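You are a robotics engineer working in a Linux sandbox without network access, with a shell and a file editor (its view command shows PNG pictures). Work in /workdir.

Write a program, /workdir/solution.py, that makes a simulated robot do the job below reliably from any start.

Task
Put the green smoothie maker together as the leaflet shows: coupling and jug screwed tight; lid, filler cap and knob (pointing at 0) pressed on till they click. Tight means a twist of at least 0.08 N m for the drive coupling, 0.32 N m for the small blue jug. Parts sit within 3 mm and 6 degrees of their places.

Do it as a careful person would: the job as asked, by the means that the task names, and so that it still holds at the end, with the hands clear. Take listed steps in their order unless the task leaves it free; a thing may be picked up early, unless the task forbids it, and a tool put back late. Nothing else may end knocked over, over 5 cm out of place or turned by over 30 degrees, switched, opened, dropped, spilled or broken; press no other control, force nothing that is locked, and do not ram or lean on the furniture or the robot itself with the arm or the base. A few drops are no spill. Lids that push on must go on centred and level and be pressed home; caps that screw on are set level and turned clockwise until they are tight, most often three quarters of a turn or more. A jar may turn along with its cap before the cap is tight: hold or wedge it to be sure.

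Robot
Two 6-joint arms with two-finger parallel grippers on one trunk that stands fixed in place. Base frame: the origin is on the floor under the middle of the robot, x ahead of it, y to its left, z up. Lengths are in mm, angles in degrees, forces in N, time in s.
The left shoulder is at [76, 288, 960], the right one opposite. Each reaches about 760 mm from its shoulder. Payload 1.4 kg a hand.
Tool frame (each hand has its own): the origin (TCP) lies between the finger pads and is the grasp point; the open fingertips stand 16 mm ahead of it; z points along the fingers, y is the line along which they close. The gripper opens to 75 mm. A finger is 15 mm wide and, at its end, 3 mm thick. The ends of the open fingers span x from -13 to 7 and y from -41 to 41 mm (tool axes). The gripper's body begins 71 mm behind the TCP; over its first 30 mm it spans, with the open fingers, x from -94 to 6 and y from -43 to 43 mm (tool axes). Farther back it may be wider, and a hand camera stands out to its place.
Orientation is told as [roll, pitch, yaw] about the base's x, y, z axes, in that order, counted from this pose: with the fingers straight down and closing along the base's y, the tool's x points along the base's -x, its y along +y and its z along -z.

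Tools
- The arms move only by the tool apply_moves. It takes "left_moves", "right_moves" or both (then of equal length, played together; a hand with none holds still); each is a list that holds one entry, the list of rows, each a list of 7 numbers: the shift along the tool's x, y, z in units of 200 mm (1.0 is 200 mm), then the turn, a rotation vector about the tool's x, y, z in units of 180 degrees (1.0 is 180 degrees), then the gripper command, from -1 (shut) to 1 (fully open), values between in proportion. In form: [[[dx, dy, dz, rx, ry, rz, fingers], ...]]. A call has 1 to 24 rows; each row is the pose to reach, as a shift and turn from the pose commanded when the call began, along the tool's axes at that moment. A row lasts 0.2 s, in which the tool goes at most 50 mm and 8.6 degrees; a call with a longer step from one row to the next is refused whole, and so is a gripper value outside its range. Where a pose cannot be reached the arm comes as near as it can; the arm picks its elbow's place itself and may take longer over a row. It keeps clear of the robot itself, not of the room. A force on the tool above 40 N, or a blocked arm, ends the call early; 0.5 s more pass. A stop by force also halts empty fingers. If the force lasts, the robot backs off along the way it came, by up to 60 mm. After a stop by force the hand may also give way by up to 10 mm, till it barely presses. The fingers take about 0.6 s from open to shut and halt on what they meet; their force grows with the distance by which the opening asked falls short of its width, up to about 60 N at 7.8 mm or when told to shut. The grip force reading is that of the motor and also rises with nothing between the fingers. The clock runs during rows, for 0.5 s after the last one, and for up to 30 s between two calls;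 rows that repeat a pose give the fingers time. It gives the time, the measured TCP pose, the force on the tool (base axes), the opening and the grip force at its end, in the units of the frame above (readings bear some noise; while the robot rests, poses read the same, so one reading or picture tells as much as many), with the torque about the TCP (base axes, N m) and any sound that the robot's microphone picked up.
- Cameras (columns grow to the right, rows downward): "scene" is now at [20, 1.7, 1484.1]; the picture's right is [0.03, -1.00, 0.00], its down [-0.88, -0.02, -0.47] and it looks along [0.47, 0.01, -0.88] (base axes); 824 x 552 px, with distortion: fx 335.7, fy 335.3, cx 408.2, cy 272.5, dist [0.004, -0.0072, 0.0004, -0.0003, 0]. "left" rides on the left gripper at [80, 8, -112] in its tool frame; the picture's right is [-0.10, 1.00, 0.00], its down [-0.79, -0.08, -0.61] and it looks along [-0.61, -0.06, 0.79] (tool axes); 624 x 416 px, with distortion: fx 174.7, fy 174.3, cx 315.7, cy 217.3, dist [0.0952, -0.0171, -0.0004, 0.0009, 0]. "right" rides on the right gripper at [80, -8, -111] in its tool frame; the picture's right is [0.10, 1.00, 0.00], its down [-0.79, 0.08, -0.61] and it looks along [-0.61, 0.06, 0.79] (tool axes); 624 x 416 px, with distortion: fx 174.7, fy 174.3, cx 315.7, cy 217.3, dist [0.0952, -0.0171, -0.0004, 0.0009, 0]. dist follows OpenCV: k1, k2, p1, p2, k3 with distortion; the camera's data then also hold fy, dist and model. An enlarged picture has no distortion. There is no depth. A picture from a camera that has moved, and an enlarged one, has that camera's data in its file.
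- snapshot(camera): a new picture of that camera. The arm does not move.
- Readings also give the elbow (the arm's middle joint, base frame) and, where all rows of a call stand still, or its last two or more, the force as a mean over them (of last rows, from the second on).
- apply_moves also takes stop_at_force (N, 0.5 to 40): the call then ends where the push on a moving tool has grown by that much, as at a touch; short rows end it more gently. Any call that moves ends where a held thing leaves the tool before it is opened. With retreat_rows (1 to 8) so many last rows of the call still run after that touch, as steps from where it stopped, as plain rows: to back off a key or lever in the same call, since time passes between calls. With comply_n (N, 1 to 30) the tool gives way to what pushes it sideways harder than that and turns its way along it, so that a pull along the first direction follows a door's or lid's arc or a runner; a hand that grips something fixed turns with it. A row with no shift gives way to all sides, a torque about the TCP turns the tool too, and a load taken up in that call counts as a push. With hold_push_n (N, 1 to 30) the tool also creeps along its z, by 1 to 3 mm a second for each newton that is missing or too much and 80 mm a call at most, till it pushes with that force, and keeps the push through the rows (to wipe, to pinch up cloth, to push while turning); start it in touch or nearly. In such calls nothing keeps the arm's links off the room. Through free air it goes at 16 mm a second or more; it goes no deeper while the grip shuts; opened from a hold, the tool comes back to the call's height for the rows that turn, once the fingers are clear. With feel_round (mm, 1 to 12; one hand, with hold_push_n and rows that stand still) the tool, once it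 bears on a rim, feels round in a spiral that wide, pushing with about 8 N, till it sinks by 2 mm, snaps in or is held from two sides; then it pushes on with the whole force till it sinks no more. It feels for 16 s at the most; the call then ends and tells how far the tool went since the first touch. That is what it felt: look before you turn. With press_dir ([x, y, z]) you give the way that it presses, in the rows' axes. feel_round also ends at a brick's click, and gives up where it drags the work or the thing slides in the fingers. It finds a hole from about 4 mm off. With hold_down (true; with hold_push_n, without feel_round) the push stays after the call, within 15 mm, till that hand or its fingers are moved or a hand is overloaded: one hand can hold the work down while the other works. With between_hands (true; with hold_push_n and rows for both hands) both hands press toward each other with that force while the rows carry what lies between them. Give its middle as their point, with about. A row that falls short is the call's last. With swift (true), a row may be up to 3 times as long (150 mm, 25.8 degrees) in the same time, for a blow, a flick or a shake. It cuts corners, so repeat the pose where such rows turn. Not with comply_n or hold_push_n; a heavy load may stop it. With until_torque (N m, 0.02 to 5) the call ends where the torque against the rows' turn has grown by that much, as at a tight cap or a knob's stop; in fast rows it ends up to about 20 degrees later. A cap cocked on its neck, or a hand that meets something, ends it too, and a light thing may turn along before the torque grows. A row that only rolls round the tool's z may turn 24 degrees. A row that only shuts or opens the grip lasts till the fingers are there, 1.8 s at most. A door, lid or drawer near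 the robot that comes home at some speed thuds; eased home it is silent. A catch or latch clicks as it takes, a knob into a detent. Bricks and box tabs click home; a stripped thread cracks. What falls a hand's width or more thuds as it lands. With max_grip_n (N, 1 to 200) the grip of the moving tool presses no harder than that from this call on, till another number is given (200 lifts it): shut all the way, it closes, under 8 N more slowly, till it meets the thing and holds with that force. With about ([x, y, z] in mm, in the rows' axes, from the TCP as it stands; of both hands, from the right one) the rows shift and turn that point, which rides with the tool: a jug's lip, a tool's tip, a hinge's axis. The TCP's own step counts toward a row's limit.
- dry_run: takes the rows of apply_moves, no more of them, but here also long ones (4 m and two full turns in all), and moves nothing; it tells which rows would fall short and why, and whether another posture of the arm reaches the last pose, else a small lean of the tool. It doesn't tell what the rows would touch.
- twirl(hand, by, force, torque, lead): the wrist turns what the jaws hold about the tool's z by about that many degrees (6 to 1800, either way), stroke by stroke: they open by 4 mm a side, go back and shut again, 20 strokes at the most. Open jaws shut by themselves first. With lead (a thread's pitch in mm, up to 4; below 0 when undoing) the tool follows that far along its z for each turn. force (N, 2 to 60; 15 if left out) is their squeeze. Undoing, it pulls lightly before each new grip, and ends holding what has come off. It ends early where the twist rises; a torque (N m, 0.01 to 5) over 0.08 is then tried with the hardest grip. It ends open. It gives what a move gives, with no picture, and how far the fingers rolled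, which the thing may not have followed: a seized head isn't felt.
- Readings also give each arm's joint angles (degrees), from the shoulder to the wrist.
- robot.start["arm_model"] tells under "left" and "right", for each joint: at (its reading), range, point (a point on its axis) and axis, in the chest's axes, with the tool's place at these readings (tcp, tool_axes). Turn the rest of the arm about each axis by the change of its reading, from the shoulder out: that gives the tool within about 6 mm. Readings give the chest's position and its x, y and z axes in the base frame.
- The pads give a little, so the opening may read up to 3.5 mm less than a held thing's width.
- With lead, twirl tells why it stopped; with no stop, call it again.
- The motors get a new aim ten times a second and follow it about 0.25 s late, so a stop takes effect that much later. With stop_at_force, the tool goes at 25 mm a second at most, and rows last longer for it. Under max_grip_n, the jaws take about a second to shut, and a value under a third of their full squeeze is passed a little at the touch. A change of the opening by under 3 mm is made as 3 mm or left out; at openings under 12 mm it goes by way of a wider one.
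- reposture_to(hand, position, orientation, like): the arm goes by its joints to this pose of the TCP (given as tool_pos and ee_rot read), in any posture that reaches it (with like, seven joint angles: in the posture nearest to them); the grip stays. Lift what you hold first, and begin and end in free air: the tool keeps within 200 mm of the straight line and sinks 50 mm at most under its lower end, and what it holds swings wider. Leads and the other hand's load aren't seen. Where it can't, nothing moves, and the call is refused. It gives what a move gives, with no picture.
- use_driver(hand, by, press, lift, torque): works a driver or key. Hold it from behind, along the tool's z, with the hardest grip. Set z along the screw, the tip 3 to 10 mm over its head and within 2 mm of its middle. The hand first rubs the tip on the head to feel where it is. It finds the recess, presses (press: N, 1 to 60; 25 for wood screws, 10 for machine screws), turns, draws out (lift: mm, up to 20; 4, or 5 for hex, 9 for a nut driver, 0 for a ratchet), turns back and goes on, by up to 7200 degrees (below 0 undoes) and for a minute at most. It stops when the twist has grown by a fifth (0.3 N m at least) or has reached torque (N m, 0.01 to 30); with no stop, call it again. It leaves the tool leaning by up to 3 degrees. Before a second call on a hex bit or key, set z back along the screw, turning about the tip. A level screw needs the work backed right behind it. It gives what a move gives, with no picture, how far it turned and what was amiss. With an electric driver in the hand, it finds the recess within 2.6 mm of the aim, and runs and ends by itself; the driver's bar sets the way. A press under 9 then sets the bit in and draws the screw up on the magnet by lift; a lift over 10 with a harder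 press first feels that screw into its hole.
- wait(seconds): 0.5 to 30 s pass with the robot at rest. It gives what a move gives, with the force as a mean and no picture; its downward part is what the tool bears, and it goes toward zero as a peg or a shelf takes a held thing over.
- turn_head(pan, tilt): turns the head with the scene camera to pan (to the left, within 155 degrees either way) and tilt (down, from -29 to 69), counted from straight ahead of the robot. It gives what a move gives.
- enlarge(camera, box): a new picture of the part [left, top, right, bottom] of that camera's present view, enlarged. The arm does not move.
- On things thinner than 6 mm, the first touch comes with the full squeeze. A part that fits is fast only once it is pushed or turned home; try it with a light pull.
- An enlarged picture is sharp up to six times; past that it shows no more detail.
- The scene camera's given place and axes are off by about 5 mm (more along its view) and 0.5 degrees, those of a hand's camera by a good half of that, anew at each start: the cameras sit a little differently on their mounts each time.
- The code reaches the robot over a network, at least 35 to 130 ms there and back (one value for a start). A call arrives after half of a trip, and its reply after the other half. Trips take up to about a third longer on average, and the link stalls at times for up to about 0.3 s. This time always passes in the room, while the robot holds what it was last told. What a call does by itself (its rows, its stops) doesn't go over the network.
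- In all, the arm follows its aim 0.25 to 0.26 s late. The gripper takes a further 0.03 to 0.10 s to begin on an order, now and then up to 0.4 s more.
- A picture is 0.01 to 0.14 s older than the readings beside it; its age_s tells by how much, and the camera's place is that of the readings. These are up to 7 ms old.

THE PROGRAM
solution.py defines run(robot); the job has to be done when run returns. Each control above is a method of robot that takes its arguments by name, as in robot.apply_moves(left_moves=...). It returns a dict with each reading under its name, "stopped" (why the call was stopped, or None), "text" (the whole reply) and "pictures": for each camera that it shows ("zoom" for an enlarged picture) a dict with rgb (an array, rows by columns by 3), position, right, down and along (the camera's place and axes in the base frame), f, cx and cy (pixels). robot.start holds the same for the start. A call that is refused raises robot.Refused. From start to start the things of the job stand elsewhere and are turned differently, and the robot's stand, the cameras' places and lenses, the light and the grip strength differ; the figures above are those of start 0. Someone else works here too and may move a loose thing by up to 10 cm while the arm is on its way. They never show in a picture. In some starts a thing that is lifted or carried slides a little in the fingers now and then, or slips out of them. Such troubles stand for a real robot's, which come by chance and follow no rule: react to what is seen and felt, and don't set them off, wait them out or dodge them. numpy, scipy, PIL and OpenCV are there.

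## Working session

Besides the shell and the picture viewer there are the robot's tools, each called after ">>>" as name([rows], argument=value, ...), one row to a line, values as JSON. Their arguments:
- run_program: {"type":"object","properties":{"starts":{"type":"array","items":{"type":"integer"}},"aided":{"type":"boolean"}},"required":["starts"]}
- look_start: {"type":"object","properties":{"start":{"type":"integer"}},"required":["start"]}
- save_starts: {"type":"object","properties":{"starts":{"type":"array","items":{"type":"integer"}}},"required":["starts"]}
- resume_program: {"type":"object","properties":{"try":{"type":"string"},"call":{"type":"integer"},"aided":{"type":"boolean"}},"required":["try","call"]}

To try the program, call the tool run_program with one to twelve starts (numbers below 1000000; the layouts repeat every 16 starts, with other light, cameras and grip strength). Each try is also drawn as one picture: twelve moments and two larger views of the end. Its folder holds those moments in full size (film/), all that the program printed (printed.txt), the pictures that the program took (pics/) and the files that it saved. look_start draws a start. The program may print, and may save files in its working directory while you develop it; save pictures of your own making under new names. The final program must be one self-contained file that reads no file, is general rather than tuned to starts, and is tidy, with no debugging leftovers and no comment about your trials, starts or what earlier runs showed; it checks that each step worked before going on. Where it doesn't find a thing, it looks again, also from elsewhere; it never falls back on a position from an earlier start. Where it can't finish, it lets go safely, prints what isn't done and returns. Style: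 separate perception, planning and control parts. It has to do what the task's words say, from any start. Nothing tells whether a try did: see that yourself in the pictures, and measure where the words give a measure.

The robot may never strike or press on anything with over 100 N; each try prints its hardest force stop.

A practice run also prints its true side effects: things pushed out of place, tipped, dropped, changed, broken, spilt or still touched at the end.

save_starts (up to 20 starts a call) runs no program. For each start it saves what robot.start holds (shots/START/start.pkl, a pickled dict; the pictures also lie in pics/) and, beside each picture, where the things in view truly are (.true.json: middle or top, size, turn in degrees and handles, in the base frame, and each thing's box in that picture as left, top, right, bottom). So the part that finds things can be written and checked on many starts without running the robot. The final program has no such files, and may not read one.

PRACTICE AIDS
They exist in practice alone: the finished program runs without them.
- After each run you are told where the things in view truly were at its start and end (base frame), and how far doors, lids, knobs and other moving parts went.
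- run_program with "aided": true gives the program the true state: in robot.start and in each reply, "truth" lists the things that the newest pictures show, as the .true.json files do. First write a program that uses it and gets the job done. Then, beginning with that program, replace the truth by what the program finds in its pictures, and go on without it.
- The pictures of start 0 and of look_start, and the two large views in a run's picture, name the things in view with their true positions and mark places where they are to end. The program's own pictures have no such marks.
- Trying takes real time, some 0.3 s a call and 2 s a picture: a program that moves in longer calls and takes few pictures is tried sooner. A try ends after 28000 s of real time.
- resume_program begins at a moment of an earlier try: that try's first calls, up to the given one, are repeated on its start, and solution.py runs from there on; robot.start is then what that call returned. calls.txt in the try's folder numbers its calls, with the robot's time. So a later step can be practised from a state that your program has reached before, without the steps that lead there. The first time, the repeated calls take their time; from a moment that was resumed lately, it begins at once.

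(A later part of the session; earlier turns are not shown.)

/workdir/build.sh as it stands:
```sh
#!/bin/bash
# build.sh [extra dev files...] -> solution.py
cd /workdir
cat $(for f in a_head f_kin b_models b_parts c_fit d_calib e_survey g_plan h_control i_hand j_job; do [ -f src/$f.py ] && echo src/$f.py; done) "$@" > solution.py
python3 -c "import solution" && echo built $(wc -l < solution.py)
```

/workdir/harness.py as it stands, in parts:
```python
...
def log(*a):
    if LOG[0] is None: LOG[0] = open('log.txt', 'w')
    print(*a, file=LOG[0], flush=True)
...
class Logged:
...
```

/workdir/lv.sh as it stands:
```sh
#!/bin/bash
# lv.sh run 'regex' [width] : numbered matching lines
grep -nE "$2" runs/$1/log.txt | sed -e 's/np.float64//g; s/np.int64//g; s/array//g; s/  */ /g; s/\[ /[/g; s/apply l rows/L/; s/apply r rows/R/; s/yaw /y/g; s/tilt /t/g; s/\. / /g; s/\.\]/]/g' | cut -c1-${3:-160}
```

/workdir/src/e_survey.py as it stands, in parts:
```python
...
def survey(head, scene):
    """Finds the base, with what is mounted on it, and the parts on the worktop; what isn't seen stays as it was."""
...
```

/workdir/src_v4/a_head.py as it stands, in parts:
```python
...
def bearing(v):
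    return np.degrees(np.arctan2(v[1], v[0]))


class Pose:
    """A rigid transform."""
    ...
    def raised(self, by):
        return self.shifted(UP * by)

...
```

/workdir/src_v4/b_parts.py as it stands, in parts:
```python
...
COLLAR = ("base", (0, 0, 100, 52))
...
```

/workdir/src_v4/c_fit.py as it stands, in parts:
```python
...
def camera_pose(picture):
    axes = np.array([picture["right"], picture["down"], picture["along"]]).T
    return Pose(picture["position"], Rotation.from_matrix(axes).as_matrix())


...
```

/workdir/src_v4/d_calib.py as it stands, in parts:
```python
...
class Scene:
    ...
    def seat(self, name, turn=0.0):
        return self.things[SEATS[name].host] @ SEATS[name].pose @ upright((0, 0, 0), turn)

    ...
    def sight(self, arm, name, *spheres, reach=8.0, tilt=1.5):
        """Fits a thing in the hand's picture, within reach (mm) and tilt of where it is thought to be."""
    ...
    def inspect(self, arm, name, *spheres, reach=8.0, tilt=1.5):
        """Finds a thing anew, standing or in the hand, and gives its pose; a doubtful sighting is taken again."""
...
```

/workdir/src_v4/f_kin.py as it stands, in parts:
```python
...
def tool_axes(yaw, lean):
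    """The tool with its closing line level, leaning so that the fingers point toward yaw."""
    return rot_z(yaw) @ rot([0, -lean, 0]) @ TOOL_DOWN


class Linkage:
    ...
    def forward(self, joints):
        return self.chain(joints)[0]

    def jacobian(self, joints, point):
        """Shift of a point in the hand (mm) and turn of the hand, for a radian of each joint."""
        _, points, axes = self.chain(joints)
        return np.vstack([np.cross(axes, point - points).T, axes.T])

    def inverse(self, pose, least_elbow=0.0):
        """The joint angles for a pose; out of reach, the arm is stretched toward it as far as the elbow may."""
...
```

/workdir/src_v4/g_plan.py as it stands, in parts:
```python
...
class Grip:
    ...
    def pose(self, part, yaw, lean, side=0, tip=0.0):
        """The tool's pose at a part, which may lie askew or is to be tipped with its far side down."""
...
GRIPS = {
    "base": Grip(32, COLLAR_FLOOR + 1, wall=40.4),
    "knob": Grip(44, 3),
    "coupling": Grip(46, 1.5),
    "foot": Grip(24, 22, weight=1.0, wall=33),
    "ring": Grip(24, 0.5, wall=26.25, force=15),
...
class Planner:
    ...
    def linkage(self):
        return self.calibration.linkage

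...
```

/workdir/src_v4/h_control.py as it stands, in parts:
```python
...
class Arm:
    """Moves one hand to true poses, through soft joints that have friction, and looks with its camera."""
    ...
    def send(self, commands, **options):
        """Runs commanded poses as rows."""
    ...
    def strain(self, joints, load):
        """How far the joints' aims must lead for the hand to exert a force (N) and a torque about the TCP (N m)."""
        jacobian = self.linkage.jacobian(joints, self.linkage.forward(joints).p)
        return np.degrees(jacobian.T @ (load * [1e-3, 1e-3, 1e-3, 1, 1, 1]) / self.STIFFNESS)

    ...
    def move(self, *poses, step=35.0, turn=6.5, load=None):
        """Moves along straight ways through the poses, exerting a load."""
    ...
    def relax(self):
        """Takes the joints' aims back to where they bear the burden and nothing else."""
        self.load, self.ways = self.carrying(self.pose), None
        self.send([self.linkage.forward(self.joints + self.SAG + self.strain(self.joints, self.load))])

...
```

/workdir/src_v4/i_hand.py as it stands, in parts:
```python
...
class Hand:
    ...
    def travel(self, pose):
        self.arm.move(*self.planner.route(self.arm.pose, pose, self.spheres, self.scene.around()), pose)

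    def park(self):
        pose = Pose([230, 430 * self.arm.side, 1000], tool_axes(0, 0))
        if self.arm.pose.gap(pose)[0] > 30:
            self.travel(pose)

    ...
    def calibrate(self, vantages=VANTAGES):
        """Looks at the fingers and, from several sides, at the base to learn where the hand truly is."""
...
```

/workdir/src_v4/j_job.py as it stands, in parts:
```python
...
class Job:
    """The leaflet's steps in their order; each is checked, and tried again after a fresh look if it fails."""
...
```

```bash
cd /workdir && for s in 112 113 114 115 116 117 118 119 120 121 126 127; do echo "== $s"; grep -E "^(TROUBLE|DONE)" runs/024_start$s/log.txt | tr '\n' ';' | cut -c1-900; echo; done
```

```text
== 112
TROUBLE knob the arm can't get there;TROUBLE knob the arm can't get there;TROUBLE knob the arm can't get there;TROUBLE knob the arm can't get there;TROUBLE knob the arm can't get there;TROUBLE knob the arm can't get there;TROUBLE knob the arm can't get there;TROUBLE knob the arm can't get there;

== 113
DONE knob;DONE coupling;DONE foot;DONE ring;TROUBLE jug the jug does not go in;DONE jug;DONE lid;DONE cap;

== 114
TROUBLE knob the base is not where it was;TROUBLE knob the knob is not where it was;TROUBLE knob the knob is not where it was;DONE knob;DONE coupling;DONE foot;TROUBLE ring the ring does not sit right;TROUBLE ring the ring does not sit right;TROUBLE ring the ring can't be found;TROUBLE ring the ring can't be found;TROUBLE ring the ring can't be found;TROUBLE ring the ring can't be found;TROUBLE ring the ring can't be found;TROUBLE ring the ring can't be found;

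== 115
DONE knob;DONE coupling;DONE foot;DONE ring;TROUBLE jug the jug and its seat are not both within reach;TROUBLE jug the jug and its seat are not both within reach;TROUBLE jug the jug and its seat are not both within reach;TROUBLE jug the jug and its seat are not both within reach;TROUBLE jug the jug and its seat are not both within reach;TROUBLE jug the jug and its seat are not both within reach;TROUBLE jug the jug and its seat are not both within reach;TROUBLE jug the jug and its seat are not both within reach;

== 116
DONE knob;TROUBLE coupling the coupling does not go in;TROUBLE coupling the coupling does not go in;TROUBLE coupling the coupling does not go in;DONE coupling;DONE foot;DONE ring;DONE jug;DONE lid;DONE cap;

== 117
DONE knob;TROUBLE coupling the fingers have missed the coupling;TROUBLE coupling the fingers have missed the coupling;TROUBLE coupling the fingers have missed the coupling;TROUBLE coupling the fingers have missed the coupling;TROUBLE coupling the fingers have missed the coupling;TROUBLE coupling the fingers have missed the coupling;TROUBLE coupling the fingers have missed the coupling;TROUBLE coupling the fingers have missed the coupling;

== 118
DONE knob;DONE coupling;DONE foot;DONE ring;TROUBLE jug the arm can't get there;DONE jug;DONE lid;DONE cap;

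== 119
DONE knob;TROUBLE coupling the coupling does not go in;DONE coupling;DONE foot;TROUBLE ring the ring is not where it was;TROUBLE ring stopped in row 6 (left hand): the held thing left the tool;TROUBLE ring the ring is not where it was;TROUBLE ring the ring can't be found;TROUBLE ring the ring can't be found;TROUBLE ring the ring can't be found;TROUBLE ring the ring can't be found;TROUBLE ring the ring can't be found;

== 120
DONE knob;DONE coupling;DONE foot;DONE ring;TROUBLE jug the seat of the jug is out of reach;TROUBLE jug the arm can't get there;TROUBLE jug the arm can't get there;DONE jug;DONE lid;DONE cap;

== 121
TROUBLE knob the seat of the knob is out of reach;TROUBLE knob the seat of the knob is out of reach;TROUBLE knob the seat of the knob is out of reach;TROUBLE knob the seat of the knob is out of reach;TROUBLE knob the seat of the knob is out of reach;TROUBLE knob the seat of the knob is out of reach;TROUBLE knob the seat of the knob is out of reach;TROUBLE knob the seat of the knob is out of reach;

== 126
TROUBLE knob the knob does not go in;TROUBLE knob the knob does not go in;DONE knob;DONE coupling;DONE foot;DONE ring;DONE jug;DONE lid;DONE cap;

== 127
DONE knob;DONE coupling;DONE foot;DONE ring;TROUBLE jug the jug and its seat are not both within reach;TROUBLE jug the jug and its seat are not both within reach;TROUBLE jug the jug and its seat are not both within reach;TROUBLE jug the jug and its seat are not both within reach;TROUBLE jug the jug and its seat are not both within reach;TROUBLE jug the jug and its seat are not both within reach;TROUBLE jug the jug and its seat are not both within reach;TROUBLE jug the jug and its seat are not both within reach;
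```

```bash
cd /workdir && ./lv.sh 024_start116 '^(gauge|TROUBLE|DONE)' 150 | head -70; ./lv.sh 024_start126 '^(gauge|TROUBLE|DONE)' 150 | head -45
```

```text
99:gauge knob est [0.2 1.6 14.1] y-0.1 t0.6 | true [-0.5 2 15.5] ] y90.0 t0
102:gauge knob est [1.5 -1.1 14.2] y-0.3 t1.3 | true [0.5 0 15.5] ] y90.0 t1
105:gauge knob est [-1.8 2.2 7.5] y0.2 t1.4 | true [-2.5 3 8.5] ] y90.0 t1
109:gauge knob est [1.3 -1.4 6.7] y-1.1 t1.6 | true [-0.5 0 7.5] ] y90.0 t1
113:gauge knob est [1.3 -1.4 6.6] y-1.9 t1.7 | true [0.5 0 7.5] ] y90.0 t1
117:gauge knob est [0.5 0.2 5.2] y1.9 t0.6 | true [0.5 1 5.5] ] y92.0 t1
121:gauge knob est [1.2 -0.4 3.3] y-1.3 t1.3 | true [-0.5 1 4.5] ] y90.0 t0
135:DONE knob
157:gauge coupling est [0.2 0.5 16.4] y0.1 t0.5 | true [0.5 0.6 15.8] ] y-99.0 t0
160:gauge coupling est [-0.6 0.3 9.1] y0.1 t1.0 | true [-0.5 0.6 8.8] ] y-99.0 t1
163:gauge coupling est [-0.2 -0.1 9.4] y0.1 t0.8 | true [0.5 -0.4 8.8] ] y-99.0 t1
167:gauge coupling est [1.2 -1 8.9] y0.2 t0.5 | true [1.5 -1.4 8.8] ] y-99.0 t0
170:gauge coupling est [2.1 -1.7 8 ] y0.0 t0.3 | true [2.5 -1.4 7.8] ] y-99.0 t0
173:gauge coupling est [3.1 -2 7.9] y0.0 t0.3 | true [3.5 -2.4 7.8] ] y-99.0 t0
176:gauge coupling est [3.2 -2.3 8 ] y0.3 t0.2 | true [3.5 -2.4 7.8] ] y-99.0 t0
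179:gauge coupling est [3.5 -3.7 8 ] y0.1 t0.1 | true [3.5 -3.4 7.8] ] y-99.0 t0
182:gauge coupling est [5.1 -4.7 8 ] y0.2 t0.4 | true [5.5 -4.4 7.8] ] y-99.0 t0
186:gauge coupling est [6 -2.7 8 ] y-0.0 t0.6 | true [6.5 -2.4 7.8] y-100.0 t1
187:TROUBLE coupling the coupling does not go in
228:gauge coupling est [-1.2 -0.1 17.1] y-0.3 t0.2 | true [-0.5 -0.4 16.8] y-100.0 t0
231:gauge coupling est [0.2 -0.3 13.8] y-0.2 t0.2 | true [0.5 -0.4 13.8] ] y-99.0 t0
234:gauge coupling est [-0.8 0.6 7.5] y-0.2 t0.8 | true [-0.5 0.6 6.8] ] y-99.0 t1
238:gauge coupling est [2.1 -1.1 7.9] y-0.1 t0.3 | true [2.5 -1.4 7.8] ] y-99.0 t0
241:gauge coupling est [2.3 -1.1 7.9] y-0.3 t0.4 | true [2.5 -1.4 7.8] y-100.0 t0
244:gauge coupling est [3.1 -1.9 7.9] y-0.2 t0.2 | true [3.5 -1.4 7.8] y-100.0 t0
247:gauge coupling est [2.7 -1.9 7.9] y-0.2 t0.2 | true [2.5 -1.4 7.8] y-100.0 t0
250:gauge coupling est [4.1 -3.1 7.9] y0.0 t0.5 | true [4.5 -3.4 7.8] y-100.0 t0
253:gauge coupling est [4.6 -4.1 8 ] y-0.3 t0.8 | true [4.5 -3.4 7.8] y-100.0 t1
256:gauge coupling est [5.3 -2.1 7.9] y-0.4 t0.9 | true [5.5 -2.4 7.8] y-100.0 t1
257:TROUBLE coupling the coupling does not go in
307:gauge coupling est [0.5 -2.2 20.6] y-0.4 t0.5 | true [1.5 -2.4 19.8] y-103.0 t1
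310:gauge coupling est [0.4 -1 16.7] y-0.4 t0.4 | true [1.5 -1.4 15.8] y-103.0 t1
313:gauge coupling est [-1.5 1.5 7.8] y-0.2 t1.0 | true [-0.5 1.6 6.8] y-103.0 t1
317:gauge coupling est [2 -1.4 8.1] y-0.4 t0.6 | true [2.5 -1.4 7.8] y-103.0 t1
320:gauge coupling est [3.7 -2.7 8.1] y-0.4 t0.7 | true [4.5 -2.4 7.8] y-103.0 t1
323:gauge coupling est [3.8 -2.8 8 ] y-0.4 t0.6 | true [4.5 -3.4 7.8] y-103.0 t1
326:gauge coupling est [5.3 -3.4 8.1] y-0.3 t1.0 | true [5.5 -3.4 7.8] y-103.0 t1
329:gauge coupling est [4.5 -2.8 8.1] y0.0 t0.4 | true [5.5 -3.4 7.8] y-103.0 t1
332:gauge coupling est [7.2 -4.2 8.2] y-0.3 t1.0 | true [7.5 -4.4 7.8] y-103.0 t1
335:gauge coupling est [7.9 -5.1 8.2] y-0.7 t1.7 | true [8.5 -5.4 7.8] y-104.0 t2
336:TROUBLE coupling the coupling does not go in
374:gauge coupling est [0.2 -1.1 20.4] y-0.1 t0.3 | true [0.5 -1.4 19.8] y-105.0 t0
377:gauge coupling est [-0.4 -0.4 16 ] y-0.2 t0.2 | true [0.5 -0.4 15.8] y-105.0 t0
380:gauge coupling est [1.1 -0.8 11.5] y-0.1 t0.2 | true [1.5 -1.4 10.8] y-105.0 t0
383:gauge coupling est [-0 0.7 4.8] y-0.1 t0.9 | true [0.5 0.6 3.8] y-105.0 t1
386:gauge coupling est [0.1 0.7 4.7] y-0.1 t0.8 | true [0.5 0.6 3.8] y-105.0 t1
722:DONE coupling
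744:gauge foot est [-0.8 -1.2 23.4] y-0.1 t0.1 | true [-1.5 -1 22.8] ] y89.0 t0
747:gauge foot est [2.7 -2.6 22.1] y0.1 t0.6 | true [2.5 -3 20.8] ] y90.0 t1
750:gauge foot est [-0.4 0.6 16.5] y-0.1 t0.9 | true [-0.5 0 14.8] ] y89.0 t1
753:gauge foot est [-0.1 0.1 13.2] y0.0 t0.8 | true [-0.5 0 11.8] ] y89.0 t1
757:gauge foot est [0.3 -0.1 8.5] y-0.4 t1.1 | true [0.5 -1 6.8] ] y90.0 t1
767:DONE foot
788:gauge ring est [-1.5 -0.9 23.2] y-0.1 t0.2 | true [0 0 21.6] y-99.0 t10
791:gauge ring est [1.2 -0.8 23.3] y0.2 t0.6 | true [3 0 21.6] y-99.0 t10
794:gauge ring est [-1.2 0.6 12.2] y-0.0 t0.9 | true [0 1 10.6] y-99.0 t11
798:gauge ring est [0.2 0.4 8.9] y0.0 t0.9 | true [1 1 7.6] y-99.0 t11
800:gauge ring est [0.2 0.4 8.8] y0.0 t0.9 | true [1 1 7.6] y-99.0 t11
808:DONE ring
832:gauge jug est [-1.7 -1 14.3] y0.1 t0.7 | true [-0.2 0.2 14 ] ] y-45.0 t1
835:gauge jug est [0.6 0.8 12.7] y0.0 t0.6 | true [0.8 1.2 12 ] ] y-45.0 t0
838:gauge jug est [-2.5 -2.1 9 ] y-0.1 t1.5 | true [-1.2 -0.8 8 ] ] y-45.0 t1
842:gauge jug est [0.4 0.4 6.6] y0.1 t1.3 | true [1.8 2.2 6 ] ] y-45.0 t1
1025:DONE jug
1046:gauge lid est [-1.9 4 15.8] y-14.6 t0.5 | true [-0.8 4.2 15.5] ] y-55.0 t0
1049:gauge lid est [0.6 0.7 16.4] y-28.6 t1.0 | true [2.2 1.2 15.5] ] y-55.0 t1
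1052:gauge lid est [0.4 -0.4 12.8] y-38.6 t1.5 | true [1.2 0.2 10.5] ] y-54.0 t1
1055:gauge lid est [-1.1 -0.9 9.3] y-37.3 t2.2 | true [0.2 -0.8 6.5] ] y-54.0 t2
1059:gauge lid est [0 -0.1 9.3] y-39.7 t1.7 | true [1.2 1.2 7.5] ] y-54.0 t2
1062:gauge lid est [-1 -0.6 2.6] y-40.6 t2.3 | true [1.2 0.2 0.5] ] y-55.0 t2
105:gauge knob est [-0.2 0.5 16.2] y-0.1 t0.5 | true [-0.6 1.1 16.5] ] y-3.0 t0
108:gauge knob est [-0.1 -0.6 11.9] y-0.1 t0.6 | true [-0.6 -0.9 12.5] ] y-3.0 t1
111:gauge knob est [-0.5 0.7 8.8] y0.0 t0.9 | true [-0.6 1.1 8.5] ] y-3.0 t1
114:gauge knob est [-0.5 0.7 8.7] y0.1 t0.9 | true [-0.6 1.1 8.5] ] y-3.0 t1
117:gauge knob est [-0.2 0.5 8.7] y-0.1 t0.9 | true [-0.6 0.1 8.5] ] y-3.0 t1
120:gauge knob est [1 -1 9.1] y-0.1 t0.5 | true [0.4 -0.9 9.5] ] y-3.0 t0
123:gauge knob est [-0.9 1.1 8.4] y0.1 t1.1 | true [-1.6 1.1 8.5] ] y-3.0 t1
127:gauge knob est [1.8 -3 8.1] y-0.2 t0.3 | true [1.4 -2.9 8.5] ] y-3.0 t0
130:gauge knob est [2.5 -2.6 8 ] y2.6 t0.8 | true [1.4 -1.9 8.5] ] y-1.0 t1
133:gauge knob est [2.8 -1.6 8 ] y-2.5 t1.2 | true [2.4 -1.9 8.5] ] y-6.0 t1
136:gauge knob est [3.6 -2.8 8 ] y1.2 t0.3 | true [2.4 -2.9 8.5] ] y-2.0 t0
139:gauge knob est [4.4 -3.1 8 ] y1.4 t0.4 | true [3.4 -2.9 8.5] ] y-2.0 t1
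142:gauge knob est [6 -3.4 8 ] y-2.4 t1.0 | true [5.4 -2.9 8.5] ] y-6.0 t1
145:gauge knob est [6.7 -2.5 8 ] y2.5 t1.0 | true [5.4 -1.9 8.5] ] y-1.0 t1
146:TROUBLE knob the knob does not go in
201:gauge knob est [0.5 -0 15.8] y0.1 t0.1 | true [-0.6 0.1 16.5] ] y-4.0 t1
204:gauge knob est [-0.1 -0.3 12.3] y-0.1 t0.3 | true [-1.6 0.1 12.5] ] y-4.0 t1
207:gauge knob est [0.3 -0.8 9.6] y0.0 t0.3 | true [-0.6 -0.9 10.5] ] y-4.0 t1
210:gauge knob est [-1.2 1 9.1] y0.0 t0.8 | true [-2.6 1.1 9.5] ] y-4.0 t1
213:gauge knob est [-0.7 1.2 9 ] y0.1 t0.8 | true [-1.6 1.1 9.5] ] y-4.0 t1
216:gauge knob est [-1 1.3 8.1] y-0.0 t0.9 | true [-2.6 1.1 8.5] ] y-4.0 t1
220:gauge knob est [1.9 -2.2 7.4] y-0.1 t0.1 | true [0.4 -1.9 8.5] ] y-4.0 t1
223:gauge knob est [2.3 -2.6 7.4] y2.4 t0.8 | true [0.4 -1.9 8.5] ] y-1.0 t1
226:gauge knob est [4.2 -2.7 7.3] y-2.7 t0.7 | true [2.4 -2.9 8.5] ] y-6.0 t1
229:gauge knob est [4.5 -3.2 7.4] y1.0 t0.6 | true [2.4 -2.9 8.5] ] y-3.0 t0
232:gauge knob est [5.7 -3.4 7.4] y1.1 t0.9 | true [4.4 -2.9 8.5] ] y-2.0 t0
235:gauge knob est [8.2 -3.7 7.6] y-2.7 t1.3 | true [6.4 -3.9 8.5] ] y-6.0 t1
238:gauge knob est [8.6 -2.6 7.5] y2.3 t1.7 | true [6.4 -1.9 8.5] ] y-1.0 t1
239:TROUBLE knob the knob does not go in
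295:gauge knob est [-1.3 0.7 17.8] y0.2 t0.2 | true [-1.6 1.1 17.5] ] y-5.0 t0
298:gauge knob est [-1.2 1.1 11.1] y-0.6 t0.4 | true [-1.6 2.1 11.5] ] y-5.0 t1
301:gauge knob est [0.4 -0.9 11.7] y0.5 t0.5 | true [0.4 -0.9 11.5] ] y-5.0 t0
304:gauge knob est [0.3 -0.4 11.1] y0.3 t0.4 | true [0.4 0.1 10.5] ] y-5.0 t0
307:gauge knob est [0.1 0.6 7.9] y-0.9 t0.3 | true [-0.6 1.1 8.5] ] y-5.0 t1
311:gauge knob est [-0.1 0 6 ] y0.3 t0.2 | true [0.4 0.1 5.5] ] y-5.0 t1
316:gauge knob est [0.4 -0.4 1.3] y-97.9 t1.4 | true [0.4 0.1 0.5] ] y-5.0 t1
336:gauge knob est [0.4 0.1 1.5] y-48.4 t0.6 | true [0.4 0.1 1.5] ] y45.0 t0
340:gauge knob est [0.4 0.2 1.2] y0.4 t0.8 | true [0.4 0.1 1.5] ] y93.0 t0
356:DONE knob
376:gauge coupling est [-2 -0.3 13.8] y-0.1 t0.9 | true [-1.5 -0.9 13.8] ] y-91.0 t1
379:gauge coupling est [-0.5 0.2 14.4] y-0.2 t0.7 | true [0.5 -0.9 13.8] ] y-91.0 t0
382:gauge coupling est [1.4 -1.1 10.7] y-0.1 t0.5 | true [1.5 -1.9 10.8] ] y-91.0 t0
385:gauge coupling est [-1.3 1.5 8.1] y-0.1 t1.5 | true [-0.5 1.1 7.8] ] y-91.0 t1
389:gauge coupling est [0.9 -0.4 7.8] y-0.3 t0.9 | true [1.5 -0.9 7.8] ] y-91.0 t1
392:gauge coupling est [-0.3 0.2 2.6] y-0.2 t1.7 | true [0.5 0.1 1.8] ] y-90.0 t0
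```

```bash
cd /workdir && grep -n "out of reach" runs/024_start*/log.txt | cut -c1-420 | awk 'NR<=4 || NR>9' | head -12
```

```text
runs/024_start112/log.txt:56:  #52 t72.7 apply  l rows 9 p[202.1 139.8 817.7] F[ 0.3 -0.4 -0.1] T[0.03, 0.02, 0.0] w43.9/0 left hand out of reach, approached as far as the arm can: row 7 (row 7: the arm would meet the robot's body; short by 6.0 mm and 1.0 degrees)
runs/024_start112/log.txt:77:  #73 t92.4 apply  l rows 22 p[191.5 146.3 802.5] F[0.2 0.5 0.2] T[-0.01, 0.02, 0.0] w43.9/0 left hand out of reach, approached as far as the arm can: row 21 (row 21: the arm would meet the robot's body; short by 8.0 mm and 1.0 degrees)
runs/024_start112/log.txt:100:  #97 t113.5 apply  l rows 9 p[201.2 142.4 820.1] F[-1.   0.8  0.8] T[0.02, 0.04, 0.01] w43.9/0 left hand out of reach, approached as far as the arm can: row 7 (row 7: the arm would meet the robot's body; short by 6.0 mm and 2.0 degrees)
runs/024_start112/log.txt:121:  #118 t133.3 apply  l rows 22 p[191.7 147.6 801.8] F[-0.6  1.6  0.3] T[0.05, -0.03, -0.02] w43.9/0 left hand out of reach, approached as far as the arm can: row 21 (row 21: the arm would meet the robot's body; short by 9.0 mm and 1.0 degrees)
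runs/024_start120/log.txt:590:TROUBLE jug the seat of the jug is out of reach
runs/024_start120/log.txt:721:  #527 t619.8 apply  r rows 4 p[ 476.9  -58.1 1003.8] F[-0.2  0.3 -0.2] T[0.01, -0.04, -0.03] w40.1/0 right hand out of reach, approached as far as the arm can: row 2 (row 2: joint 4 at its end (1 is at the shoulder); short by 8.0 mm and 0.0 degrees)
runs/024_start120/log.txt:766:  #560 t666.9 apply  r rows 4 p[ 475.3  -60.4 1016.1] F[-1.  -1.1 -0.5] T[-0.02, -0.01, 0.03] w39.8/0 right hand out of reach, approached as far as the arm can: row 3 (row 3: joint 4 at its end (1 is at the shoulder); short by 6.0 mm and 0.0 degrees)
runs/024_start121/log.txt:75:TROUBLE knob the seat of the knob is out of reach
runs/024_start121/log.txt:90:TROUBLE knob the seat of the knob is out of reach
runs/024_start121/log.txt:108:TROUBLE knob the seat of the knob is out of reach
runs/024_start121/log.txt:122:TROUBLE knob the seat of the knob is out of reach
runs/024_start121/log.txt:135:TROUBLE knob the seat of the knob is out of reach
```

```bash
cd /workdir && cat > exp9.py <<'EOF'

def run(robot):
    robot = Logged(robot)
    rng = np.random.default_rng(int(abs(robot.start['left_tool_pos'][0]) * 10))
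    np.set_printoptions(precision=2, suppress=True, linewidth=200)
    for name, side in (('left', 1), ('right', -1)):
        A = Arm(robot, name)
        A.move(Pose([300, 300 * side, 1000], tool_axes(0, 10)), Pose([450, 250 * side, 930], tool_axes(-10 * side, 30)))
        A.relax()
        def jac(): return np.radians(A.linkage.jacobian(A.joints, A.pose.p))[:3]
        def rest(): return A.joints + A.SAG + A.strain(A.joints, A.load)
        for mode in ('edge', 'back', 'dither'):
            errs = []
            for k in range(16):
                want = rng.normal(size=2) * (0.6 if k % 2 else 1.5)
                J = jac(); ch = np.zeros(6); ch[3:5] = np.linalg.solve(J[:2, 3:5], want)
                aim = A.linkage.inverse(A.command); r = rest(); way = np.sign(ch)
                goal = np.where(way != 0, r + ch + way * A.FRICTION, aim)
                if mode == 'edge': seq = [goal]
                if mode == 'back': seq = [np.where(way != 0, r - way * (A.FRICTION + 0.4), aim)] * 2 + [goal]
                if mode == 'dither':
                    mid = np.where(way != 0, r + ch, aim)
                    seq = [mid + way * (-1) ** i * a for i, a in enumerate((0.8, 0.7, 0.6, 0.5, 0.42, 0.36, 0.3, 0.25))] + [mid]
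                p0 = A.pose.p; A.send([A.linkage.forward(q) for q in seq]); d = (A.pose.p - p0)
                got = np.linalg.solve(J[:2, 3:5], d[:2]); sc = np.linalg.norm(J[:2, 3:5], axis=0)
                errs.append((got - ch[3:5]) * sc * way[3:5])
                log('step', name, mode, ch[3:5] * sc, got * sc, 'dz %.1f' % (d[2] - J[2, 3:5] @ got))
            errs = np.array(errs); print(name, mode, 'mean', errs.mean(0), 'rms', np.sqrt((errs ** 2).mean(0)), 'max', np.abs(errs).max(0))
        for k in range(14):
            J = jac(); ch = np.zeros(6); want = [-3, -3, -3, -3, 4, 4, 4, -6, 6, -8, 4, -2, -2, -2][k]; ch[1] = want / J[2, 1]
            aim = A.linkage.inverse(A.command); r = rest(); way = np.sign(ch)
            goal = np.where(way != 0, r + ch + way * A.FRICTION, aim)
            p0 = A.pose.p; A.send([A.linkage.forward(goal)]); d = (A.pose.p - p0)
            log('dip', name, want, '%.1f' % d[2], 'off arc', d[:2] - J[:2, 1] * d[2] / J[2, 1])
        A.move(Pose([230, 430 * side, 1000], tool_axes(0, 0)))
EOF
./build.sh harness.py exp9.py
```

```text
built 2130
```

>>> run_program(starts=[1,4,6])

```text
start 1: the program ran to its end; ended at 170 s after 130 calls; force stops 0; side effects: none; picture: runs/025_start1/film.png
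truly, at the start (base frame, mm): green motor base middle [609.0, -7.0, 792.0], turned -86.0 degrees; jug foot middle [592.0, 282.0, 760.0], turned 75.0 degrees; sealing ring middle [575.0, 179.0, 754.0], turned -87.0 degrees; speed knob middle [454.0, 260.0, 753.0], turned -32.0 degrees; drive coupling middle [480.0, 173.0, 750.0], turned -87.0 degrees; small blue jug middle [614.0, -336.0, 819.0], turned 96.0 degrees; small black lid middle [510.0, -213.0, 759.0], turned -84.0 degrees; yellow filler cap middle [503.0, -378.0, 758.0], turned -84.0 degrees; baking tray middle [563.0, -285.0, 746.0], turned -84.0 degrees; baking tray middle [531.0, 236.0, 746.0], turned -87.0 degrees
truly, at the end (base frame, mm): green motor base middle [609.0, -7.0, 792.0], turned -86.0 degrees; jug foot middle [592.0, 282.0, 760.0], turned 75.0 degrees; sealing ring middle [575.0, 179.0, 754.0], turned -87.0 degrees; speed knob middle [454.0, 260.0, 753.0], turned -32.0 degrees; drive coupling middle [480.0, 173.0, 750.0], turned -87.0 degrees; small blue jug middle [614.0, -336.0, 819.0], turned 96.0 degrees; small black lid middle [510.0, -213.0, 759.0], turned -84.0 degrees; yellow filler cap middle [503.0, -378.0, 758.0], turned -84.0 degrees; baking tray middle [563.0, -285.0, 746.0], turned -84.0 degrees
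left edge mean [-0.15 -0.08] rms [0.75 1.13] max [1.49 2.17]
left back mean [0.51 0.32] rms [1.23 1.2 ] max [2.05 2.37]
left dither mean [-0.26 -0.  ] rms [0.65 0.96] max [1.11 2.93]
right edge mean [0.01 0.25] rms [0.81 1.3 ] max [1.54 2.38]
right back mean [0.08 0.06] rms [0.76 1.62] max [1.44 3.95]
right dither mean [ 0.19 -0.21] rms [0.9  1.06] max [1.22 1.92]

start 4: the program ran to its end; ended at 179 s after 130 calls; force stops 0; side effects: none; picture: runs/025_start4/film.png
truly, at the start (base frame, mm): green motor base middle [499.0, -116.0, 792.0], turned -96.0 degrees; jug foot middle [518.0, 157.0, 760.0], turned 171.0 degrees; sealing ring middle [546.0, 71.0, 754.0], turned -88.0 degrees; speed knob middle [444.0, 247.0, 753.0], turned -107.0 degrees; drive coupling middle [451.0, 67.0, 750.0], turned -88.0 degrees; small blue jug middle [601.0, -466.0, 819.0], turned 95.0 degrees; small black lid middle [499.0, -340.0, 759.0], turned -85.0 degrees; yellow filler cap middle [489.0, -505.0, 758.0], turned -85.0 degrees; baking tray middle [504.0, 129.0, 746.0], turned -88.0 degrees; baking tray middle [551.0, -414.0, 746.0], turned -85.0 degrees
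truly, at the end (base frame, mm): green motor base middle [499.0, -116.0, 792.0], turned -96.0 degrees; jug foot middle [518.0, 157.0, 760.0], turned 171.0 degrees; sealing ring middle [546.0, 71.0, 754.0], turned -88.0 degrees; speed knob middle [444.0, 247.0, 753.0], turned -107.0 degrees; drive coupling middle [451.0, 67.0, 750.0], turned -88.0 degrees; small blue jug middle [601.0, -466.0, 819.0], turned 95.0 degrees; small black lid middle [499.0, -340.0, 759.0], turned -85.0 degrees; yellow filler cap middle [489.0, -505.0, 758.0], turned -85.0 degrees; baking tray middle [551.0, -414.0, 746.0], turned -85.0 degrees
left edge mean [ 0.38 -0.06] rms [1.01 1.17] max [2.24 2.31]
left back mean [-0.08 -0.32] rms [0.8  1.16] max [1.54 2.23]
left dither mean [-0.03  0.14] rms [0.87 0.98] max [1.44 1.88]
right edge mean [-0.03 -0.16] rms [0.86 1.01] max [2.11 2.17]
right back mean [0.28 0.31] rms [1.27 1.14] max [2.2  2.37]
right dither mean [ 0.23 -0.  ] rms [1.02 1.21] max [2.23 2.2 ]

start 6: the program ran to its end; ended at 171 s after 130 calls; force stops 0; side effects: none; picture: runs/025_start6/film.png
truly, at the start (base frame, mm): green motor base middle [512.0, -16.0, 792.0], turned -74.0 degrees; jug foot middle [569.0, 348.0, 760.0], turned 132.0 degrees; sealing ring middle [528.0, 180.0, 754.0], turned -90.0 degrees; speed knob middle [423.0, 336.0, 753.0], turned 1.0 degrees; drive coupling middle [433.0, 180.0, 750.0], turned -90.0 degrees; small blue jug middle [498.0, -355.0, 819.0], turned 90.0 degrees; small black lid middle [408.0, -221.0, 759.0], turned -90.0 degrees; yellow filler cap middle [383.0, -384.0, 758.0], turned -90.0 degrees; baking tray middle [488.0, 240.0, 746.0], turned -90.0 degrees; baking tray middle [453.0,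 -299.0, 746.0], turned -90.0 degrees
truly, at the end (base frame, mm): green motor base middle [512.0, -16.0, 792.0], turned -74.0 degrees; jug foot middle [569.0, 348.0, 760.0], turned 132.0 degrees; sealing ring middle [528.0, 180.0, 754.0], turned -90.0 degrees; speed knob middle [423.0, 336.0, 753.0], turned 1.0 degrees; drive coupling middle [433.0, 180.0, 750.0], turned -90.0 degrees; small blue jug middle [498.0, -355.0, 819.0], turned 90.0 degrees; small black lid middle [408.0, -221.0, 759.0], turned -90.0 degrees; yellow filler cap middle [383.0, -384.0, 758.0], turned -90.0 degrees; baking tray middle [453.0, -299.0, 746.0], turned -90.0 degrees; baking tray middle [488.0, 240.0, 746.0], turned -90.0 degrees
left edge mean [ 0.15 -0.03] rms [0.9  1.09] max [2.   2.61]
left back mean [0.24 0.74] rms [1.38 1.44] max [2.18 3.1 ]
left dither mean [0.38 0.45] rms [1.42 1.08] max [2.15 2.39]
right edge mean [-0.28  0.24] rms [0.52 1.25] max [0.85 2.48]
right back mean [-0.32 -0.12] rms [1.42 1.24] max [3.15 1.91]
right dither mean [-0.12 -0.36] rms [0.93 1.21] max [1.66 2.46]
```

```bash
cd /workdir && grep -E "^(step left edge|dip left)" runs/025_start1/log.txt | cut -c1-100;  grep -E "^(step right edge|dip right)" runs/025_start6/log.txt | cut -c1-100
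```

```text
step left edge [-2.62  1.45] [-1.13 -0.05] dz 0.2
step left edge [0.06 0.96] [0.54 1.37] dz -0.1
step left edge [-0.49 -0.04] [-0.25  1.08] dz -0.1
step left edge [-0.36  0.2 ] [0.06 0.16] dz 0.0
step left edge [-2.18 -0.17] [-0.88 -0.85] dz 0.1
step left edge [-0.2   0.25] [ 0.02 -0.34] dz 0.0
step left edge [ 1.   -1.37] [ 1.92 -0.95] dz 0.1
step left edge [-0.06 -0.64] [-0.06  1.04] dz -0.0
step left edge [1.69 0.08] [2.28 2.19] dz 0.1
step left edge [-0.11 -0.15] [-0.07 -2.33] dz -0.0
step left edge [-0.16  1.51] [1.   1.95] dz -0.3
step left edge [-0.54  0.2 ] [-0.11 -0.09] dz 0.1
step left edge [0.56 1.35] [1.68 0.31] dz 0.4
step left edge [1.08 0.66] [1.17 1.08] dz -0.1
step left edge [-0.06  1.7 ] [-0.32  0.31] dz -0.0
step left edge [-0.64 -0.78] [-0.02 -1.25] dz -0.1
dip left -3 -2.4 off arc [-0.22  0.03]
dip left -3 -2.3 off arc [0.01 0.43]
dip left -3 -2.6 off arc [0.07 0.58]
dip left -3 -1.8 off arc [-0.25 -0.12]
dip left 4 4.1 off arc [0.31 0.27]
dip left 4 5.2 off arc [-0.42 -0.47]
dip left 4 5.3 off arc [-0.07 -0.72]
dip left -6 -3.9 off arc [ 0.07 -0.54]
dip left 6 6.1 off arc [ 0.01 -0.03]
dip left -8 -7.2 off arc [-0.43 -0.2 ]
dip left 4 3.4 off arc [0.29 1.8 ]
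dip left -2 -1.0 off arc [-0.1  -0.23]
dip left -2 -2.9 off arc [-0.13 -1.06]
dip left -2 -2.7 off arc [0.18 0.86]
step right edge [-0.63 -0.93] [-0.09 -1.71] dz 0.1
step right edge [-0.34  0.73] [-0.07 -0.1 ] dz -0.0
step right edge [ 2.82 -2.17] [ 3.31 -2.17] dz -0.2
step right edge [0.21 0.84] [0.61 2.1 ] dz 0.2
step right edge [0.63 0.6 ] [-0.22  1.79] dz 0.0
step right edge [0.48 0.83] [ 0.08 -1.13] dz 0.1
step right edge [-0.91 -2.36] [-0.21 -4.84] dz -0.1
step right edge [-0.61 -0.43] [-0.05  1.59] dz -0.0
step right edge [-0.6  -0.84] [ 0.15 -1.8 ] dz 0.0
step right edge [ 0.03 -0.33] [0.28 0.38] dz 0.2
step right edge [ 2.32 -0.56] [1.5  0.21] dz -0.0
step right edge [-0.23  0.13] [-0.12  1.75] dz -0.3
step right edge [-0.89 -1.49] [-0.19 -2.77] dz 0.3
step right edge [-0.32  0.43] [-0.31  1.11] dz -0.1
step right edge [ 2.14 -0.07] [ 2.05 -0.15] dz 0.2
step right edge [0.09 1.21] [0.2  1.06] dz -0.1
dip right -3 -3.5 off arc [-0.02 -0.78]
dip right -3 -2.6 off arc [-0.17  0.5 ]
dip right -3 -2.6 off arc [-0.07  0.85]
dip right -3 -3.6 off arc [ 0.01 -1.43]
dip right 4 2.4 off arc [-0.26 -0.33]
dip right 4 3.8 off arc [-0.6   1.75]
dip right 4 4.4 off arc [ 0.34 -1.19]
dip right -6 -5.4 off arc [-0.24  1.12]
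dip right 6 3.5 off arc [ 0.14 -1.08]
dip right -8 -8.7 off arc [-0.35  0.14]
dip right 4 3.0 off arc [ 0.13 -0.05]
dip right -2 -2.1 off arc [-0.2   0.47]
dip right -2 -0.7 off arc [ 0.02 -0.13]
dip right -2 -2.5 off arc [ 0.03 -0.58]
```

```bash
cd /workdir && grep -B1 -E "^dip right" runs/025_start6/log.txt | grep -v '^--' | cut -c1-110; head -c 1500 runs/025_start6/calls.txt; echo; tail -5 runs/025_start6/calls.txt | cut -c1-600
```

```text
  #116 t158.7 apply  r rows 1 p[ 409.7 -263.6  914.8] F[-2.3 -0.5 -0.2] T[-0.05, 0.0, -0.06] w75.0/0 
dip right -3 -3.5 off arc [-0.02 -0.78]
  #117 t159.4 apply  r rows 1 p[ 409.2 -263.4  912.2] F[-0.2  0.7  0. ] T[0.0, 0.0, 0.01] w75.0/0 
dip right -3 -2.6 off arc [-0.17  0.5 ]
  #118 t160.2 apply  r rows 1 p[ 408.8 -263.   909.6] F[-1.   0.2 -0.3] T[-0.02, -0.02, 0.02] w75.0/0 
dip right -3 -2.6 off arc [-0.07  0.85]
  #119 t160.9 apply  r rows 1 p[ 408.2 -263.9  906. ] F[-0.8 -0.4  0.5] T[-0.01, 0.03, -0.02] w75.0/0 
dip right -3 -3.6 off arc [ 0.01 -1.43]
  #120 t161.7 apply  r rows 1 p[ 408.3 -263.9  908.4] F[ 1.7  1.2 -1. ] T[-0.02, -0.02, -0.01] w75.0/0 
dip right 4 2.4 off arc [-0.26 -0.33]
  #121 t162.5 apply  r rows 1 p[ 408.4 -263.1  912.2] F[-0.2 -0.1  0.3] T[-0.01, 0.05, -0.02] w75.0/0 
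dip right 4 3.8 off arc [-0.6   1.75]
  #122 t163.2 apply  r rows 1 p[ 409.3 -263.5  916.6] F[ 0.6  0.5 -0.7] T[-0.03, 0.03, -0.01] w75.0/0 
dip right 4 4.4 off arc [ 0.34 -1.19]
  #123 t164.0 apply  r rows 1 p[ 408.4 -262.9  911.2] F[0.  0.2 0.5] T[0.01, 0.03, 0.0] w75.0/0 
dip right -6 -5.4 off arc [-0.24  1.12]
  #124 t164.8 apply  r rows 1 p[ 409.  -263.4  914.7] F[ 0.1 -0.7 -0.2] T[0.01, -0.02, 0.0] w75.0/0 
dip right 6 3.5 off arc [ 0.14 -1.08]
  #125 t165.5 apply  r rows 1 p[ 407.5 -263.7  906. ] F[-1.2 -1.3  0. ] T[0.02, 0.04, -0.02] w75.0/0 
dip right -8 -8.7 off arc [-0.35  0.14]
  #126 t166.3 apply  r rows 1 p[ 408.1 -263.5  909. ] F[ 1.5  0.5 -1.1] T[-0.03, -0.01, -0.03] w75.0/0 
dip right 4 3.0 off arc [ 0.13 -0.05]
  #127 t167.0 apply  r rows 1 p[ 407.6 -263.3  906.9] F[-1.3 -0.4  1.2] T[-0.01, 0.03, 0.02] w75.0/0 
dip right -2 -2.1 off arc [-0.2   0.47]
  #128 t167.8 apply  r rows 1 p[ 407.5 -263.4  906.2] F[-0.5 -0.8  0.5] T[-0.02, 0.05, 0.0] w75.0/0 
dip right -2 -0.7 off arc [ 0.02 -0.13]
  #129 t168.6 apply  r rows 1 p[ 407.1 -263.8  903.7] F[-0.8 -0.3 -0.1] T[0.04, 0.01, -0.01] w75.0/0 
dip right -2 -2.5 off arc [ 0.03 -0.58]
1 2.6 s apply_moves
2 3.3 s apply_moves
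3 4.1 s apply_moves
4 4.9 s apply_moves
5 5.6 s apply_moves
6 6.4 s apply_moves
7 7.2 s apply_moves
8 7.9 s apply_moves
9 8.7 s apply_moves
10 9.4 s apply_moves
11 10.2 s apply_moves
12 11.0 s apply_moves
13 11.7 s apply_moves
14 12.5 s apply_moves
15 13.3 s apply_moves
16 14.0 s apply_moves
17 14.8 s apply_moves
18 15.5 s apply_moves
19 16.7 s apply_moves
20 17.9 s apply_moves
21 19.0 s apply_moves
22 20.2 s apply_moves
23 21.4 s apply_moves
24 22.5 s apply_moves
25 23.8 s apply_moves
26 25.0 s apply_moves
27 26.1 s apply_moves
28 27.3 s apply_moves
29 28.4 s apply_moves
30 29.6 s apply_moves
31 30.9 s apply_moves
32 32.0 s apply_moves
33 33.2 s apply_moves
34 34.4 s apply_moves
35 36.7 s apply_moves
36 39.1 s apply_moves
37 41.5 s apply_moves
38 43.9 s apply_moves
39 46.2 s apply_moves
40 48.6 s apply_moves
41 50.9 s apply_moves
42 53.3 s apply_moves
43 55.7 s apply_moves
44 58.0 s apply_moves
45 60.4 s apply_moves
46 62.8 s apply_moves
47 65.1 s apply_moves
48 67.5 s apply_moves
49 69.9 s apply_moves
50 72.2 s apply_moves
51 73.0 s apply_moves
52 73.8 s apply_moves
53 74.5 s apply_moves
54 75.3 s apply_moves
55 76.0 s apply_moves
56 76.8 s apply_moves
57 77.6 s apply_moves
58 78.3 s apply_moves
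59 79.1 s apply_moves
60 79.9 s apply_moves
61 80.7 s apply_moves
62 81.4 s apply_moves
63 82.2 s apply_moves
64 82.9 s apply_moves
65 85.1 s apply_moves
66 88.1 s apply_moves
67 88.8 s apply_moves
68 89.6 s apply_moves
69 90.3 s apply_moves
7
126 166.3 s apply_moves
127 167.0 s apply_moves
128 167.8 s apply_moves
129 168.6 s apply_moves
130 170.7 s apply_moves
```

```bash
cd /workdir && cat > exp9.py <<'EOF'

def run(robot):
    raw = robot
    np.set_printoptions(precision=3, suppress=True, linewidth=200)
    last = {}
    class R:
        start = raw.start
        def __getattr__(s, n):
            def call(**kw):
                r = getattr(raw, n)(**kw); last[n] = r; return r
            return call
    robot = R()
    for name, side in (('right', -1),):
        A = Arm(robot, name)
        A.move(Pose([300, 300 * side, 1000], tool_axes(0, 10)), Pose([450, 250 * side, 930], tool_axes(-10 * side, 30)))
        A.relax()
        aim0 = A.linkage.inverse(A.command); aim = aim0.copy()
        for k in range(16):
            if k < 8: aim[1] += [.9, .4, .4, .4, -1.9, -.4, -.4, 0][k]
            else: aim[4] += [.4, .1, .1, .1, .1, -.7, -.1, -.1][k - 8]
            A.send([A.linkage.forward(aim)])
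            r = last['apply_moves']
            a = A.linkage.inverse(A.reading) - aim0
            pic = robot.enlarge(camera=name, box=[200, 100, 350, 200])['pictures']['zoom']
            b = A.linkage.inverse(camera_pose(pic) @ A.mount.inv) - aim0
            print(k, (aim - aim0)[[1, 4]], a, b, r[name + '_joint angles'][0])
        print(r[name + '_tool_pos'], r[name + '_ee_rot'], pic['position'], pic['along'], list(last['enlarge'].keys()))
EOF
./build.sh harness.py exp9.py
```

```text
built 2122
```

>>> run_program(starts=[6])

```text
start 6: the program ran to its end; ended at 17 s after 34 calls; force stops 0; side effects: none; picture: runs/026_start6/film.png
truly, at the start (base frame, mm): green motor base middle [512.0, -16.0, 792.0], turned -74.0 degrees; jug foot middle [569.0, 348.0, 760.0], turned 132.0 degrees; sealing ring middle [528.0, 180.0, 754.0], turned -90.0 degrees; speed knob middle [423.0, 336.0, 753.0], turned 1.0 degrees; drive coupling middle [433.0, 180.0, 750.0], turned -90.0 degrees; small blue jug middle [498.0, -355.0, 819.0], turned 90.0 degrees; small black lid middle [408.0, -221.0, 759.0], turned -90.0 degrees; yellow filler cap middle [383.0, -384.0, 758.0], turned -90.0 degrees; baking tray middle [488.0, 240.0, 746.0], turned -90.0 degrees; baking tray middle [453.0, -299.0, 746.0], turned -90.0 degrees
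truly, at the end (base frame, mm): green motor base middle [512.0, -16.0, 792.0], turned -74.0 degrees; jug foot middle [569.0, 348.0, 760.0], turned 132.0 degrees; sealing ring middle [528.0, 180.0, 754.0], turned -90.0 degrees; speed knob middle [423.0, 336.0, 753.0], turned 1.0 degrees; drive coupling middle [433.0, 180.0, 750.0], turned -90.0 degrees; small blue jug middle [498.0, -355.0, 819.0], turned 90.0 degrees; small black lid middle [408.0, -221.0, 759.0], turned -90.0 degrees; yellow filler cap middle [383.0, -384.0, 758.0], turned -90.0 degrees; baking tray middle [453.0, -299.0, 746.0], turned -90.0 degrees; baking tray middle [488.0, 240.0, 746.0], turned -90.0 degrees
0 [0.9 0. ] [ 0.216  0.268  0.3   -0.226 -0.188  0.13 ] [ 0.14   0.36   0.301 -0.275 -0.188  0.071] 7.0
1 [1.3 0. ] [ 0.196  0.854  0.216 -0.027 -0.205  0.097] [ 0.15   0.945  0.221 -0.193 -0.23   0.097] 7.0
2 [1.7 0. ] [ 0.196  0.871  0.266 -0.094 -0.205  0.097] [ 0.238  1.014  0.224 -0.192 -0.261  0.057] 7.0
3 [2.1 0. ] [ 0.073  1.658  0.236 -0.047 -0.125  0.061] [ 0.069  1.684  0.279 -0.172 -0.19   0.071] 6.9
4 [0.2 0. ] [ 0.073  1.156  0.272 -0.081 -0.106  0.071] [ 0.037  1.223  0.234 -0.12  -0.157  0.041] 6.9
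5 [-0.2  0. ] [-0.002  0.561  0.241 -0.056 -0.094  0.105] [-0.04   0.582  0.257 -0.123 -0.138  0.032] 6.8
6 [-0.6  0. ] [-0.002  0.059  0.161  0.025 -0.127  0.029] [-0.041  0.112  0.21  -0.124 -0.099  0.017] 6.8
7 [-0.6  0. ] [ 0.015  0.067  0.175  0.002 -0.135  0.043] [-0.041  0.12   0.202 -0.112 -0.101  0.018] 6.8
8 [-0.6  0.4] [ 0.122  0.017  0.211  0.016 -0.138  0.05 ] [ 0.079  0.126  0.216 -0.148 -0.127  0.044] 6.9
9 [-0.6  0.5] [0.117 0.063 0.171 0.119 0.06  0.043] [ 0.088  0.11   0.197 -0.018  0.09  -0.01 ] 6.9
10 [-0.6  0.6] [ 0.096 -0.002  0.257 -0.002  0.074  0.027] [ 0.088  0.099  0.207 -0.034  0.082 -0.005] 6.9
11 [-0.6  0.7] [ 0.112 -0.004  0.237  0.02   0.066  0.041] [ 0.086  0.112  0.169 -0.013  0.083 -0.007] 6.9
12 [-0.6  0.8] [ 0.163 -0.013  0.27  -0.006  0.041  0.086] [ 0.13   0.084  0.199 -0.03   0.08  -0.004] 7.0
13 [-0.6  0.1] [ 0.14  -0.078  0.311 -0.085 -0.043  0.067] [ 0.126  0.035  0.244 -0.137 -0.097  0.032] 7.0
14 [-0.6  0. ] [ 0.123 -0.081  0.314 -0.085 -0.035  0.053] [ 0.104  0.033  0.246 -0.136 -0.077  0.024] 6.9
15 [-0.6 -0.1] [ 0.052 -0.079  0.288 -0.062 -0.049  0.078] [-0.039  0.063  0.166 -0.067 -0.029 -0.019] 6.8
[449.1, -250.6, 928.2] [0.2, -29.5, 9.4] [ 328.4 -280.3  986.1] [ 0.896  0.211 -0.39 ] ['stopped', 'text', '4.28 times; it has an f, cx and cy of its own', 'pictures']
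```

```bash
cd /workdir && cat > exp9.py <<'EOF'

def run(robot):
    robot = Logged(robot)
    J = Job(robot)
    for h in J.hands: h.park()
    survey(J.head, J.scene)
    H = J.hands[0]; H.calibrate(); A = H.arm; S = J.scene
    base = S.things['base']
    H.travel(GRIPS['coupling'].pose(S.seat('coupling').raised(25), bearing(base.p - A.linkage.root), 35))
    A.relax(); H.inspect(*COLLAR, reach=20)
    aim0 = A.linkage.inverse(A.command); aim = aim0.copy(); rows = []
    def stair(step, n): return [step] * n + [-step] * (2 * n) + [step] * n
    moves = [(1, d) for d in (.9, .4, .4, -1.9, -.4, -.4, 0, 0, 1.8, -.8)] + [(0, d) for d in stair(.12, 6)] + [(4, d) for d in stair(.15, 5)] + [(3, d) for d in stair(.15, 5)]
    moves += [(0, .5)] + [(1, d) for d in (.9, .4, .4, -1.9, -.4, -.4, 0, 0, 1.8, -.8)]
    for j, d in moves:
        aim[j] += d
        A.send([A.linkage.forward(aim)])
        reply = A.reading
        view, fit = S.sight(A, *COLLAR, reach=6)
        rel = view.pose.inv @ fit.pose
        rows.append(dict(j=j, aim=aim.copy(), reply=A.linkage.inverse(reply), read=A.linkage.inverse(A.reading), rel=(rel.p, rel.R), q=fit.quality))
    c = A.calibration
    pickle.dump(dict(rows=rows, values=c.values, mount=(c.mount.p, c.mount.R)), open('exp.pkl', 'wb'))
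EOF
./build.sh harness.py exp9.py
```

```text
built 2118
```

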